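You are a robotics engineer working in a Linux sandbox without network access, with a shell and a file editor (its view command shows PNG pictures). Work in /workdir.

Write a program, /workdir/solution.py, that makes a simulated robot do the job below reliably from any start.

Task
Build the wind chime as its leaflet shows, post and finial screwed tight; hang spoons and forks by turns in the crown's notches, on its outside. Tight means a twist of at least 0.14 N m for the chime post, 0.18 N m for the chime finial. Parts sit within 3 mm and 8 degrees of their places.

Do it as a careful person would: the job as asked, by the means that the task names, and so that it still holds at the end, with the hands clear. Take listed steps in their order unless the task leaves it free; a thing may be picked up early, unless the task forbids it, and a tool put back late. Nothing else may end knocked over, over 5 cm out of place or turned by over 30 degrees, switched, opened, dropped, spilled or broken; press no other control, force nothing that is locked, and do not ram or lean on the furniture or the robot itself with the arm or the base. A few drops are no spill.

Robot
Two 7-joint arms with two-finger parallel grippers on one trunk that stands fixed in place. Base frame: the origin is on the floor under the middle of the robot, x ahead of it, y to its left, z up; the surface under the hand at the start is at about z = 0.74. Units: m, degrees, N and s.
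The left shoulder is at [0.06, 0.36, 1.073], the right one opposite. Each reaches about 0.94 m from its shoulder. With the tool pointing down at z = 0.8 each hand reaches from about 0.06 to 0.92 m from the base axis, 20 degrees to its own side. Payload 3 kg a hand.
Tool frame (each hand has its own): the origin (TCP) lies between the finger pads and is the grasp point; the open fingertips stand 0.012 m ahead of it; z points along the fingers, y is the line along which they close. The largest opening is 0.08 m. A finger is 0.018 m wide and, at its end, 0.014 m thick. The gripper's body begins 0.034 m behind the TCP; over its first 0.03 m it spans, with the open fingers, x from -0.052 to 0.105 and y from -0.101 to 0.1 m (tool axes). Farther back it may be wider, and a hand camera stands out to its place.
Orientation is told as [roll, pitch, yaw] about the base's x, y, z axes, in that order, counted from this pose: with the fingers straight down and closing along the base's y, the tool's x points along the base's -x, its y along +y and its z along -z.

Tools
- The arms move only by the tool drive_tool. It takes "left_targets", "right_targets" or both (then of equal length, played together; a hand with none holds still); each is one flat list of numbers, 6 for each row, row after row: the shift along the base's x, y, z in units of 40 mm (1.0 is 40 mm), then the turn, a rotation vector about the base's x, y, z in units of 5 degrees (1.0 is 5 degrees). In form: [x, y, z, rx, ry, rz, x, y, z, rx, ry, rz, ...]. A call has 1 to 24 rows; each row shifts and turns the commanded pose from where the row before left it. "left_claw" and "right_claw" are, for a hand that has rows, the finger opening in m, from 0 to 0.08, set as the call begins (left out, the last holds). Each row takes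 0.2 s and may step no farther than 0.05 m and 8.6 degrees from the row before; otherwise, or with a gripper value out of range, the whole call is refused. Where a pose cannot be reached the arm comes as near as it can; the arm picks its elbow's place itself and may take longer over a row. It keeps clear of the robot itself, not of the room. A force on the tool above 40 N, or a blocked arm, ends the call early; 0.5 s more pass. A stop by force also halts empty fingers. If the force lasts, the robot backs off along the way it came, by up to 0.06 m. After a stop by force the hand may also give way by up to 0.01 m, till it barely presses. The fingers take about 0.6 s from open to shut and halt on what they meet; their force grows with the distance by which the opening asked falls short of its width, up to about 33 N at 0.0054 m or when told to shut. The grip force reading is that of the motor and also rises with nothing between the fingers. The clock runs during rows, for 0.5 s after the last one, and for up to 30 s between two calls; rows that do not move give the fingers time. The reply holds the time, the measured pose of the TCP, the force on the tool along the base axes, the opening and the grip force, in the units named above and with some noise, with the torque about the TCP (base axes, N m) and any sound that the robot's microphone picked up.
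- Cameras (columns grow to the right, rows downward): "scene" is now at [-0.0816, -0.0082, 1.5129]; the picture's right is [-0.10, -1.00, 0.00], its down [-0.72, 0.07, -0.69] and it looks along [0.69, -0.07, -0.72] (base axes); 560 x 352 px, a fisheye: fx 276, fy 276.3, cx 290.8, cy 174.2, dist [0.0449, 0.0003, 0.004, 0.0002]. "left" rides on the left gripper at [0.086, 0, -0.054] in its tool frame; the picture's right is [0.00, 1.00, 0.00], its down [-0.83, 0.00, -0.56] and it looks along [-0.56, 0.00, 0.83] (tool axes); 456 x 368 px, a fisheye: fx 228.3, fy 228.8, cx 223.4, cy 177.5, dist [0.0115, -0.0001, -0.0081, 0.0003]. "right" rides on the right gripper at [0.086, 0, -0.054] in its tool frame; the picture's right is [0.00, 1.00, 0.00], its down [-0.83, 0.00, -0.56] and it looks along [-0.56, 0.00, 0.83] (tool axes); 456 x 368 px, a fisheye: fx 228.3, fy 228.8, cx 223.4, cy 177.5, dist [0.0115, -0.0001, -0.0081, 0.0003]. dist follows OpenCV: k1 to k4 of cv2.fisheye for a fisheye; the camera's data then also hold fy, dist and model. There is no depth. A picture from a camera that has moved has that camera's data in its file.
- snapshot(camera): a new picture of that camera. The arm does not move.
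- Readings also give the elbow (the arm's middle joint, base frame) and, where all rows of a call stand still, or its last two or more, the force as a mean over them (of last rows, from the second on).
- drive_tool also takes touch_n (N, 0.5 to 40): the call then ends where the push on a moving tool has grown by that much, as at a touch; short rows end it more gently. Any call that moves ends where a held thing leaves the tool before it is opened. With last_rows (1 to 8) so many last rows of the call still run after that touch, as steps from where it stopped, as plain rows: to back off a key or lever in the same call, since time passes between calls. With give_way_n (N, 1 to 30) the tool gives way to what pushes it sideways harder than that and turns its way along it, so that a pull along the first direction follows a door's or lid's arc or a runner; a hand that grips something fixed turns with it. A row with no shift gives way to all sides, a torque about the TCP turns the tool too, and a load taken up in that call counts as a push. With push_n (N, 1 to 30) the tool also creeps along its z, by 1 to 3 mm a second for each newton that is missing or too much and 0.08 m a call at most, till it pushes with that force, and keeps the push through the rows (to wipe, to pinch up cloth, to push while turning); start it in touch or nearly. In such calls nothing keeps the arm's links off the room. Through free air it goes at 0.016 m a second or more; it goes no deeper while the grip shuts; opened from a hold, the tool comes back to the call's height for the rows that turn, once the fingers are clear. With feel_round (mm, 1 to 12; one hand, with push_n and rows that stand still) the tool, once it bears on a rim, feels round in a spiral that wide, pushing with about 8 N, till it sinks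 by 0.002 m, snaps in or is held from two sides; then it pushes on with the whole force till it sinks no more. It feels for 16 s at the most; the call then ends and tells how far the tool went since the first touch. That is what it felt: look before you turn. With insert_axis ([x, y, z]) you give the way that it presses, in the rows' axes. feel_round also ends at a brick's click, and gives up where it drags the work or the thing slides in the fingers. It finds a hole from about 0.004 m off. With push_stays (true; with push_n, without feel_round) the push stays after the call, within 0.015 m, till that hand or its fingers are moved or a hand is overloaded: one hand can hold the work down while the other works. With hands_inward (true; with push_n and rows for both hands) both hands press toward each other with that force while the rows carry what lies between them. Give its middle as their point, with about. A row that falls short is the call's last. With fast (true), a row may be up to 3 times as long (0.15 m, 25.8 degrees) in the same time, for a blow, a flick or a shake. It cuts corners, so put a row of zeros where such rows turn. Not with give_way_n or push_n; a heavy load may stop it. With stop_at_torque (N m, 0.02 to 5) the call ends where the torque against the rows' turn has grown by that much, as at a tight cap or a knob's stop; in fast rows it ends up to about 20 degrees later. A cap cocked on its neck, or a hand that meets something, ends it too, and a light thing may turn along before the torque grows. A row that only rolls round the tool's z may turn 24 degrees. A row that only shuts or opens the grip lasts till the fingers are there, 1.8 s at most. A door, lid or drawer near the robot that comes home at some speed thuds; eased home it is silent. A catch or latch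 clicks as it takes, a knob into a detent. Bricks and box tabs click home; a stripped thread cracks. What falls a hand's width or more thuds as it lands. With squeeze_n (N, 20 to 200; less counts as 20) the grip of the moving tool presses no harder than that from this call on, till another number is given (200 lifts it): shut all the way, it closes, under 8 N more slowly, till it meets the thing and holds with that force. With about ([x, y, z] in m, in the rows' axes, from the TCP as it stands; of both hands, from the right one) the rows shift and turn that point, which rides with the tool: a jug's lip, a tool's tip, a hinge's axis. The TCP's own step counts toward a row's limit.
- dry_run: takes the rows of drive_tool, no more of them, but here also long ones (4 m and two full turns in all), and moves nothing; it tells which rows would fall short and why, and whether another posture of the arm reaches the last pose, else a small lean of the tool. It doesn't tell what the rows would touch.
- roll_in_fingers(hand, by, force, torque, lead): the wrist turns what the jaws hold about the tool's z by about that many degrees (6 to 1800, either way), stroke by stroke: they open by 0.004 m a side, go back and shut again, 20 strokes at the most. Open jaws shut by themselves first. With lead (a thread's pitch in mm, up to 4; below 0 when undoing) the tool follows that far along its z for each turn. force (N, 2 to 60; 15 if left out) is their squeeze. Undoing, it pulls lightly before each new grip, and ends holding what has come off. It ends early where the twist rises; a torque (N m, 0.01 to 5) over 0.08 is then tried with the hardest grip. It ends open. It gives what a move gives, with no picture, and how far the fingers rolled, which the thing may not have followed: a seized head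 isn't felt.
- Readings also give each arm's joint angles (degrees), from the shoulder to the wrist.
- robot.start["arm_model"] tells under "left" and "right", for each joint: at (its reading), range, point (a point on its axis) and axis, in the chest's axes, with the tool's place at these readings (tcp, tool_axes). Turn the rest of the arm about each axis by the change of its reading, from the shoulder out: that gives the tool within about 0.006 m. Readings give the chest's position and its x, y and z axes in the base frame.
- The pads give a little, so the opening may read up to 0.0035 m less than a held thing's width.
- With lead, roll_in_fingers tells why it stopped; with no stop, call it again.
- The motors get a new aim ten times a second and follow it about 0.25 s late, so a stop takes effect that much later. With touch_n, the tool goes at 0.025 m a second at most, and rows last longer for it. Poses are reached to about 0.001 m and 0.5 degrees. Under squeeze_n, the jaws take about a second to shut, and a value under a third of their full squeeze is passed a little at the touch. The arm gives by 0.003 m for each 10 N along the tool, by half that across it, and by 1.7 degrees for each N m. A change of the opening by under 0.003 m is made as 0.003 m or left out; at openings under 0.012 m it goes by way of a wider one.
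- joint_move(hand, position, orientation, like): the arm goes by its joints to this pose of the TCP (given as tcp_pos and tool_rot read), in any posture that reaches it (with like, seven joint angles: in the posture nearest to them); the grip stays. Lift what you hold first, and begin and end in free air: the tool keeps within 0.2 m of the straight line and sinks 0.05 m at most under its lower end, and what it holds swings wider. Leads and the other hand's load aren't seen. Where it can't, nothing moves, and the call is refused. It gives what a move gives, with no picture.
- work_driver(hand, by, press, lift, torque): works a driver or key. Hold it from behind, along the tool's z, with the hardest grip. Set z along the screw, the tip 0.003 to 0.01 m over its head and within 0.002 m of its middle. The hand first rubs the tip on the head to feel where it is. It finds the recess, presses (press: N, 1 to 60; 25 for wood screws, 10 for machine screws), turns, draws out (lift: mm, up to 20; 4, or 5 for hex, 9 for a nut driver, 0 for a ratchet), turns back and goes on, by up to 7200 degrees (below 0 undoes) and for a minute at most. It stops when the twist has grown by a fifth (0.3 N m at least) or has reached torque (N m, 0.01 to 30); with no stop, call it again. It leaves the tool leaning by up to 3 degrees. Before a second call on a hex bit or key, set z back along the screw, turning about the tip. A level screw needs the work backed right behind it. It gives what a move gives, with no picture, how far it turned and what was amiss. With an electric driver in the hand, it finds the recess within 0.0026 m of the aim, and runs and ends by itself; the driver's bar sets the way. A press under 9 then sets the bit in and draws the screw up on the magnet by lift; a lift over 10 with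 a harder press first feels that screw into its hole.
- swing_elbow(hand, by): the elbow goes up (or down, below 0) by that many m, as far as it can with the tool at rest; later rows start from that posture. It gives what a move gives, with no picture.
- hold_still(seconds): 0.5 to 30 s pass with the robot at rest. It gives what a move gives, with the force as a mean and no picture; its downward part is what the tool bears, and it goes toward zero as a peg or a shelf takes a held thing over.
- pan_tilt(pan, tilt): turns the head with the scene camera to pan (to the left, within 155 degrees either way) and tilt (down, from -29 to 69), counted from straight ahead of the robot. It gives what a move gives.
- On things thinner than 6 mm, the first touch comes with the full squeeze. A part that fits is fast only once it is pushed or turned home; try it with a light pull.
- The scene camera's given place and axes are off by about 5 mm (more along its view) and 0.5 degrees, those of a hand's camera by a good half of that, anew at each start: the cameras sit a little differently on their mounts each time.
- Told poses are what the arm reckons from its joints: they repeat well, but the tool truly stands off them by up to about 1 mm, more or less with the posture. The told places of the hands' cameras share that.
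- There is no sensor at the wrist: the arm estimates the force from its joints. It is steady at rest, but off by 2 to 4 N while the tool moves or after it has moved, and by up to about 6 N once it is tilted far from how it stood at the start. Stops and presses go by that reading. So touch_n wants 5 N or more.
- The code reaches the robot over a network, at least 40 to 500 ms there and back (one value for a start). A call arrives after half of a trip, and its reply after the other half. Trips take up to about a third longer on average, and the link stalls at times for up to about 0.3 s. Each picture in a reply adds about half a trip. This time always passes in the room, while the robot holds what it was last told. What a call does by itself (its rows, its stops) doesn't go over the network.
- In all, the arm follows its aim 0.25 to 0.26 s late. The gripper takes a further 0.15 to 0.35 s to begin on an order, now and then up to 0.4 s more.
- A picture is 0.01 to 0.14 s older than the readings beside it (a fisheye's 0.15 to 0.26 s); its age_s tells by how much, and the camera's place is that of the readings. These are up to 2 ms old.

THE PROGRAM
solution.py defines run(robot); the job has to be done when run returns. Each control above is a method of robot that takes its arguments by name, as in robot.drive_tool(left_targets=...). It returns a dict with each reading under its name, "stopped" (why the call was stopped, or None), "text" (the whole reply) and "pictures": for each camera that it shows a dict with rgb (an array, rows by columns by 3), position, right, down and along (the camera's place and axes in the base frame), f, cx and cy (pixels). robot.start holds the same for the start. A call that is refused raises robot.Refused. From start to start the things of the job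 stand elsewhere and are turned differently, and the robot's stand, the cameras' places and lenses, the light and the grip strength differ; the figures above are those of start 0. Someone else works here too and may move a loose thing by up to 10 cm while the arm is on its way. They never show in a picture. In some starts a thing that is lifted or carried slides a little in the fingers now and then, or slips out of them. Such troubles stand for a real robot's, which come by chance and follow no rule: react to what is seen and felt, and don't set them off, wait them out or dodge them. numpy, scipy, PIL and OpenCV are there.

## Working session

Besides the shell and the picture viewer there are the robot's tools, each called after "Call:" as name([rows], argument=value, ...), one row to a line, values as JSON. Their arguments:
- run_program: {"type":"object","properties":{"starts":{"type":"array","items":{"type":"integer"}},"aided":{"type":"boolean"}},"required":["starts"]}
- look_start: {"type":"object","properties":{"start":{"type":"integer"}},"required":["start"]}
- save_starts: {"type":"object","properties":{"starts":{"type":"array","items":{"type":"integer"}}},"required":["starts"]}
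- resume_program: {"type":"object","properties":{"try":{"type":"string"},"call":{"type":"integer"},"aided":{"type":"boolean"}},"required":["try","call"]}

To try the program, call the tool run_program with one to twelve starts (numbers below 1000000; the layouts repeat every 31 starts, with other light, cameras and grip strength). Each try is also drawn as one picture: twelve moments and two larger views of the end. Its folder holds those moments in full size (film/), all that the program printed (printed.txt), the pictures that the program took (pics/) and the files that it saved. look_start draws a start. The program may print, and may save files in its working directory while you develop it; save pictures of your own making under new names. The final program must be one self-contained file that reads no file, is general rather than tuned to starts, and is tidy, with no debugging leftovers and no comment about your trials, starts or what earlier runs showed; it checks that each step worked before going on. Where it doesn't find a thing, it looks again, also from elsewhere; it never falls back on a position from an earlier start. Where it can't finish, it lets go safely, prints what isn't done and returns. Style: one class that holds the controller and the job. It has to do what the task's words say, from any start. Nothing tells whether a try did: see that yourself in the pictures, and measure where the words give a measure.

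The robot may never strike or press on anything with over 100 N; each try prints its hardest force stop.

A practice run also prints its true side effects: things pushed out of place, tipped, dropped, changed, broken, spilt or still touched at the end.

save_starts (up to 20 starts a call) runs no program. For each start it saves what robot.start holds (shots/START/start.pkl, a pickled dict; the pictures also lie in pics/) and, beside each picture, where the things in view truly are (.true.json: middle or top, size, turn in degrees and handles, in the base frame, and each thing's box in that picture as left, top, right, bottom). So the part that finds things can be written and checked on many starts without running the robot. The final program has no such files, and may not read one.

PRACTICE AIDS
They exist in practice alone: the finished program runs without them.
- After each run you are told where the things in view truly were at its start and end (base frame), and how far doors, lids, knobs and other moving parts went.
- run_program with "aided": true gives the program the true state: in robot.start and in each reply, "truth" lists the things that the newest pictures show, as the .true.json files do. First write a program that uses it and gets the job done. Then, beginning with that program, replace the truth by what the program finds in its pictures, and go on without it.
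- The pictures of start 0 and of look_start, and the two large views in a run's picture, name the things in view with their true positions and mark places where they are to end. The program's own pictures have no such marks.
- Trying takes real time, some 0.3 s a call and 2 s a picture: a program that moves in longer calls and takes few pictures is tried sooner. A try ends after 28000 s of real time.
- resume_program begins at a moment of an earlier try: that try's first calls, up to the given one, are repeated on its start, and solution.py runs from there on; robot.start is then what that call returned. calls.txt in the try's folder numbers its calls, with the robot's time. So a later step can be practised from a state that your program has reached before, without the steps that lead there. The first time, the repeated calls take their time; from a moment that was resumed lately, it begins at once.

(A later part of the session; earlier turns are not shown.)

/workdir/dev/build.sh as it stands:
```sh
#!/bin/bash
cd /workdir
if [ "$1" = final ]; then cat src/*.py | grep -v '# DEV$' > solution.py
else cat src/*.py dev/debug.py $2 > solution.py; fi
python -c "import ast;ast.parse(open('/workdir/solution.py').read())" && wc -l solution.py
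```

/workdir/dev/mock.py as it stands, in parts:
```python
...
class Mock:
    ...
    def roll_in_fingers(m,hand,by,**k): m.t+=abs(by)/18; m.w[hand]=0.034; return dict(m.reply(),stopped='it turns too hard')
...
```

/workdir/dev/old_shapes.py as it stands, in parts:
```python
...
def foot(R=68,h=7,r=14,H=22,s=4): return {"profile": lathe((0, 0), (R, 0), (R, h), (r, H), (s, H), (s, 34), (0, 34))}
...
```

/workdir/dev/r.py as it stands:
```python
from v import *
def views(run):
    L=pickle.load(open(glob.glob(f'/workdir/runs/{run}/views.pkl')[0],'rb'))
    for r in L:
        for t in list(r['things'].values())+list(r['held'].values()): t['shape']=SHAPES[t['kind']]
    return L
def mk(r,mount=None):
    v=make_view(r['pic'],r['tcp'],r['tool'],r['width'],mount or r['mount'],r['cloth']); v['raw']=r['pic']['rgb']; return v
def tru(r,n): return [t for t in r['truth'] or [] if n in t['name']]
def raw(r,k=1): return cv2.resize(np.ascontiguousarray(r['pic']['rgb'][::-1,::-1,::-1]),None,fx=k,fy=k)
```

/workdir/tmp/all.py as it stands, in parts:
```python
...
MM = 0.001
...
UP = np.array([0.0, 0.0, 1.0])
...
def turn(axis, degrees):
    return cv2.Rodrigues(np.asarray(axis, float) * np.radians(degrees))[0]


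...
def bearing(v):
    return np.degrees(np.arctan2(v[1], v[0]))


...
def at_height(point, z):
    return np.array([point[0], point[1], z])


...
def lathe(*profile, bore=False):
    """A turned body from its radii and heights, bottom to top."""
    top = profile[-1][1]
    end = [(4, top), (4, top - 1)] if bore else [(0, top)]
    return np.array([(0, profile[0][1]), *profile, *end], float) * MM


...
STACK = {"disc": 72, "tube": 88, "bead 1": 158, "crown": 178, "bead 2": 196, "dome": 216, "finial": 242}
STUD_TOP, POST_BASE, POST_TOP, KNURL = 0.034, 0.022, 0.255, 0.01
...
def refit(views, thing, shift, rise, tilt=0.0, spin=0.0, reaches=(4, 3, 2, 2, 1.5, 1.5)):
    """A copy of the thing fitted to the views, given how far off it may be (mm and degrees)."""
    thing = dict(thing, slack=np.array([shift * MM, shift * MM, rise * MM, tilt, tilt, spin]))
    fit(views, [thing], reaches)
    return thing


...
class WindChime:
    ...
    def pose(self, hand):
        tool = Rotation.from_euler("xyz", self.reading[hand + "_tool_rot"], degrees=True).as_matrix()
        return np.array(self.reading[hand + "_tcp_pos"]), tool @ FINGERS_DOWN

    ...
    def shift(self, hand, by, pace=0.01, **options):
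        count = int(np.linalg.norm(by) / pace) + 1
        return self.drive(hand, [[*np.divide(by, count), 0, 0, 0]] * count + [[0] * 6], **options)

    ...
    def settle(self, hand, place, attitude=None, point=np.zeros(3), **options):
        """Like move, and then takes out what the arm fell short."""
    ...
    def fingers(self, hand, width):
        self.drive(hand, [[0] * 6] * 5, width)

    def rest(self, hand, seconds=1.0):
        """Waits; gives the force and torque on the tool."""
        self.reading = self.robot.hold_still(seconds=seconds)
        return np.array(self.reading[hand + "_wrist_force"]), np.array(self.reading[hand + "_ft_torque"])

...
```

```bash
cd /workdir; cat > dev/e12.py <<'E'
def _script(c):
    r=c.robot
    for T in (0.15,0.2,0.23,0.3,0.5):
        c.reading=r.roll_in_fingers(hand='left',by=180,force=15,torque=T,lead=1.25)
        print('T',T,c.reading['stopped'],{k:v for k,v in c.reading.items() if 'roll' in k or 'stroke' in k or 'twist' in k},c.reading['t'])
    c.settle('left',np.array([0.6029,-0.0255,0.996]),(-35,0),pace=0.005)
    c.fingers('left',0); print('rest',c.rest('left'))
    for k in range(9):
        c.shift('left',-0.001*UP,pace=0.001); print('push',k,c.pose('left')[0],c.reading['left_wrist_force'],c.reading['left_width'])
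    c.fingers('left',0.045); print('rest',c.rest('left'))
    c.shift('left',0.05*UP)
_init=WindChime.__init__
def _init2(self,robot):
    st=dict(robot.start); st['pictures']=st.get('pictures') or {}
    self.robot=robot; self.reading=robot.start; self.held={}; self.things={}
    self.shoulder={'left':np.array([0.06,0.36,1.073]),'right':np.array([0.06,-0.36,1.073])}
WindChime.__init__=_init2
E
dev/build.sh dev dev/e12.py
```

```text
1605 solution.py
```

Call:
resume_program(try="027_start7", call=471)

```text
start 7: the program ran to its end; ended at 1159 s after 24 calls; force stops 0; side effects: none; picture: runs/029_start7/film.png
truly, at the start (base frame, m): chime foot middle [0.757, -0.097, 0.757], turned 97.0 degrees; clapper disc middle [0.635, 0.278, 0.756], turned 57.0 degrees; copper tube middle [0.775, 0.265, 0.783], turned -90.0 degrees; chime bead middle [0.718, 0.265, 0.758], turned -90.0 degrees; copper crown middle [0.8, 0.14, 0.757], turned -90.0 degrees; chime bead middle [0.564, 0.18, 0.75], turned 32.0 degrees; chime dome middle [0.67, 0.115, 0.761], turned -90.0 degrees; chime spoon middle [0.667, -0.238, 0.831], turned -83.0 degrees; chime fork middle [0.75, -0.255, 0.831], turned -83.0 degrees; chime spoon middle [0.674, -0.291, 0.831], turned -83.0 degrees; chime fork middle [0.757, -0.309, 0.831], turned -83.0 degrees; chime spoon middle [0.68, -0.345, 0.831], turned -83.0 degrees; chime fork middle [0.763, -0.363, 0.831], turned -83.0 degrees; chime spoon middle [0.687, -0.398, 0.831], turned -83.0 degrees; chime fork middle [0.77, -0.416, 0.831], turned -83.0 degrees; chime post middle [0.845, 0.265, 0.864], turned -90.0 degrees
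truly, at the end (base frame, m): chime foot middle [0.603, -0.025, 0.757], turned 93.0 degrees; clapper disc middle [0.603, -0.024, 0.82], turned 26.0 degrees; copper tube middle [0.602, -0.025, 0.863], turned 175.0 degrees; chime bead middle [0.602, -0.025, 0.908], turned -71.0 degrees; copper crown middle [0.603, -0.025, 0.927], turned -126.0 degrees; chime bead middle [0.602, -0.025, 0.946], turned -10.0 degrees; chime dome middle [0.603, -0.025, 0.969], turned -31.0 degrees; chime spoon middle [0.667, -0.238, 0.831], turned -83.0 degrees; chime fork middle [0.75, -0.255, 0.831], turned -83.0 degrees; chime spoon middle [0.674, -0.291, 0.831], turned -83.0 degrees; chime fork middle [0.757, -0.309, 0.831], turned -83.0 degrees; chime spoon middle [0.68, -0.345, 0.831], turned -83.0 degrees; chime fork middle [0.763, -0.363, 0.831], turned -83.0 degrees; chime spoon middle [0.687, -0.398, 0.831], turned -83.0 degrees; chime fork middle [0.77, -0.416, 0.831], turned -83.0 degrees; chime post middle [0.603, -0.025, 0.878], turned -121.0 degrees

END cpu 0
```

```bash
cd /workdir; cat runs/029_start7/log.txt | grep -v '^ *\.[0-9]* drive' | cut -c1-220
```

```text
      .1 roll_ l t1064 [0.6031, -0.0256, 0.9943] [-0.2, 0.1, -43.2] F [1.1, -0.4, -1.2] Tz 0.21 w 0.0392 0.1 q 23 25 14 96 -7 60 -4
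    >> 1 fingers rolled: 2.0
    >> 1 strokes: 2
    >> 1 stopped: the twist at the wrist rose to the torque asked for
T 0.15 the twist at the wrist rose to the torque asked for {'fingers rolled': 2.0, 'strokes': 2} 1064.3
      .2 roll_ l t1076 [0.6031, -0.0256, 0.9942] [-0.1, 0.0, -45.7] F [-0.3, -2.2, 1.0] Tz 0.08 w 0.0392 0.0 q 23 25 14 96 -7 60 -6
    >> 2 fingers rolled: 2.0
    >> 2 strokes: 2
    >> 2 stopped: the twist at the wrist rose to the torque asked for
T 0.2 the twist at the wrist rose to the torque asked for {'fingers rolled': 2.0, 'strokes': 2} 1076.1
      .3 roll_ l t1087 [0.6032, -0.0248, 0.9941] [0.2, 0.1, 134.4] F [0.1, -1.8, -0.9] Tz 0.1 w 0.0392 0.1 q 0 31 42 96 -23 62 -177
    >> 3 fingers rolled: 180.0
    >> 3 strokes: 2
T 0.23 None {'fingers rolled': 180.0, 'strokes': 2} 1086.6
      .4 roll_ l t1105 [0.6022, -0.0249, 0.9941] [0.1, 0.2, 134.5] F [0.6, -1.8, -0.8] Tz 0.32 w 0.0392 0.0 q 0 31 42 96 -23 62 -176
    >> 4 fingers rolled: 180.0
    >> 4 strokes: 2
T 0.3 None {'fingers rolled': 180.0, 'strokes': 2} 1105.1
      .5 roll_ l t1123 [0.6017, -0.0251, 0.994] [0.1, 0.3, 134.9] F [0.3, -1.8, -1.6] Tz 0.26 w 0.0394 0.1 q 0 31 43 96 -23 62 -176
    >> 5 fingers rolled: 180.0
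    >> 5 strokes: 2
T 0.5 None {'fingers rolled': 180.0, 'strokes': 2} 1123.4
rest (array([ 0.7, -1. , -0.7]), array([ 0.18, -0.23,  0.23]))
push 0 [ 0.6027 -0.0251  0.9957] [0.5, -1.3, 1.7] 0.0252
push 1 [ 0.6027 -0.0251  0.9957] [-0.1, -1.4, 3.6] 0.0252
push 2 [ 0.6028 -0.0252  0.9957] [-0.5, -0.9, 5.3] 0.025
push 3 [ 0.6028 -0.0252  0.9957] [-0.9, -0.6, 7.1] 0.025
push 4 [ 0.6029 -0.0252  0.9957] [-1.3, -0.2, 8.7] 0.025
push 5 [ 0.6029 -0.0252  0.9956] [-2.0, 0.2, 10.4] 0.025
push 6 [ 0.6031 -0.0254  0.9952] [-1.6, 0.4, 11.1] 0.0252
push 7 [ 0.6031 -0.0254  0.9952] [-2.4, 0.9, 12.3] 0.0252
push 8 [ 0.6032 -0.0254  0.9952] [-3.1, 1.3, 14.1] 0.025
rest (array([-0.4, -1.3, -0.3]), array([ 0.07, -0.34,  0.26]))
```

```bash
cd /workdir; cd dev; grep -h '  peck' ../runs/027_start*/log.txt | awk '{k=$2; if($3=="0"&&$4=="0") n[k]++; t[k]++} END {for(k in n) print k,n[k],t[k]}'; cat > t25.py <<'E'
from r import *
D=[]
for s in (1,2,3,4,7,8,10,11,12,13):
    L=views('027_start%d'%s)
    I=[k for k,r in enumerate(L) if r['stage'].endswith('sight_tip')]
    out=[]
    for a in I:
        if a+1 not in I or L[a]['stage']!=L[a+1]['stage']: continue
        r=L[a]; name=r['held']['left']['name']; foot=r['things']['foot']
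        if name=='post': shape=foot['shape']
        else:
            length=0.012 if name=='finial' else min(POST_TOP-STACK[name]*MM,0.06); shape=dict(profile=lathe((3.9,(POST_TOP-length)/MM),(3.9,POST_TOP/MM)))
        V=[mk(L[a]),mk(L[a+1])]; f=dict(foot,shape=shape,place=at_height(foot['place'],0.74)); R=(5,4,3,2,1.5,1.5)
        two=refit(V,f,3,0.7,reaches=R); one=refit(V[:1],f,3,0.3,reaches=R)
        yaw=bearing(r['tool'][:,1])-90
        d=(one['place']-two['place'])@turn(UP,yaw)*1000
        out.append('%s(%.1f %.1f z%.1f)'%(name[:2],d[0],d[1],two['place'][2]*1000-740)); D.append(d)
    print(s,*out)
print(np.mean(D,0),np.std(D,0))
E
python t25.py
```

```text
0.007 49 163
-0.003 66 95
1 po(0.0 0.3 z-0.3) di(-1.0 0.7 z-0.4) di(0.1 -0.1 z-0.3)
2 po(0.3 0.2 z0.0) di(0.2 -0.2 z-0.0) tu(0.4 -0.3 z0.7) tu(-0.7 0.4 z-0.3) be(-0.4 0.2 z-0.4) cr(-0.3 0.2 z-0.3)
3 po(-0.0 0.2 z-0.1) di(-0.6 0.4 z-0.8) tu(-0.5 0.4 z-0.7) be(-0.3 0.1 z-0.1) cr(0.7 -0.4 z-0.1) be(-0.1 0.1 z-1.0) do(-0.2 0.1 z-0.0) fi(3.0 -1.7 z0.8)
4 po(-0.1 0.2 z-0.7) di(-1.0 0.8 z-1.5) tu(-0.6 0.5 z-1.0) be(-1.4 0.9 z-1.3) cr(-1.7 1.0 z-0.8) be(-1.2 0.8 z-1.4) do(-0.5 0.3 z0.1) fi(-1.5 1.2 z-2.0) fi(-1.1 1.0 z-1.2)
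7 po(0.0 0.6 z-0.7) di(-0.7 0.5 z-1.1) tu(0.6 -0.4 z-0.3) be(-1.1 0.8 z-1.1) cr(-0.1 0.1 z-0.8) be(-1.3 0.9 z-1.4) do(-0.3 0.3 z-0.7) fi(-0.5 0.4 z-0.6)
8 po(-0.1 0.1 z-0.1) di(-0.6 0.6 z-1.4) di(-1.8 1.0 z-0.3) tu(-0.4 0.2 z-0.6) be(0.2 -0.2 z0.2) cr(-0.7 0.4 z-0.7) be(-0.8 0.3 z-0.2) do(-0.1 0.0 z-0.1)
10 po(0.6 -0.5 z0.2) di(0.5 -0.3 z-0.3) tu(1.5 -0.9 z-0.1)
11 po(0.3 -0.4 z0.6) di(0.2 -0.2 z-0.0) tu(1.5 -0.9 z0.0) be(-0.3 0.2 z-0.2) cr(-0.8 0.4 z-0.5) be(0.0 0.0 z-0.2) do(0.2 -0.1 z-0.1) fi(0.5 -0.4 z0.1)
12 po(0.1 0.3 z-0.2) di(0.3 -0.2 z-0.1) tu(0.0 0.0 z-0.6) be(-0.2 0.1 z-0.5) cr(-1.6 0.9 z-0.5) be(0.3 -0.2 z0.6) do(-0.1 0.1 z-0.3)
13 po(0.6 0.0 z0.2) di(-0.0 0.0 z-0.7) tu(1.6 -1.0 z-0.8) be(0.2 -0.1 z-0.3) cr(1.1 -0.7 z0.5) be(-0.1 0.1 z-0.3) do(-0.1 0.1 z-0.4) fi(2.2 -1.2 z0.3)
[-0.1137  0.1232  0.3474] [0.8531 0.546  0.5472]
```

```bash
cd /workdir && wc src/*.py && cat src/a_head.py
```

```text
   52   144  1265 src/a_head.py
  331  2255 16998 src/b_see.py
   92   746  5075 src/c_shapes.py
   88   495  3590 src/d_room.py
  359  2235 19606 src/e_robot.py
  607  3377 32005 src/f_job.py
 1529  9252 78539 total
"""Builds the wind chime of the leaflet and hangs its spoons and forks."""
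import itertools

import cv2
import numpy as np
from scipy import ndimage, spatial
from scipy.spatial.transform import Rotation

MM = 0.001
TABLE = 0.74
GRID = 0.004
UP = np.array([0.0, 0.0, 1.0])
FINGERS_DOWN = np.diag([-1.0, 1.0, -1.0])


# ---------------------------------------------------------------- geometry

def unit(v):
    return v / (np.linalg.norm(v, axis=-1, keepdims=True) + 1e-12)


def turn(axis, degrees):
    return cv2.Rodrigues(np.asarray(axis, float) * np.radians(degrees))[0]


def rotation_vector(matrix):
    return Rotation.from_matrix(matrix).as_rotvec(degrees=True)


def heading(degrees):
    return np.array([np.cos(np.radians(degrees)), np.sin(np.radians(degrees)), 0.0])


def bearing(v):
    return np.degrees(np.arctan2(v[1], v[0]))


def wrap(degrees, period=360):
    return (degrees + period / 2) % period - period / 2


def at_height(point, z):
    return np.array([point[0], point[1], z])


def apart(a, b):
    return float(np.hypot(a[0] - b[0], a[1] - b[1]))


def stance(yaw=0.0, lean=0.0):
    """Tool axes with the camera looking toward `yaw` and the fingers leaning that way."""
    return turn(UP, yaw) @ turn([0, 1, 0], -lean) @ FINGERS_DOWN
```

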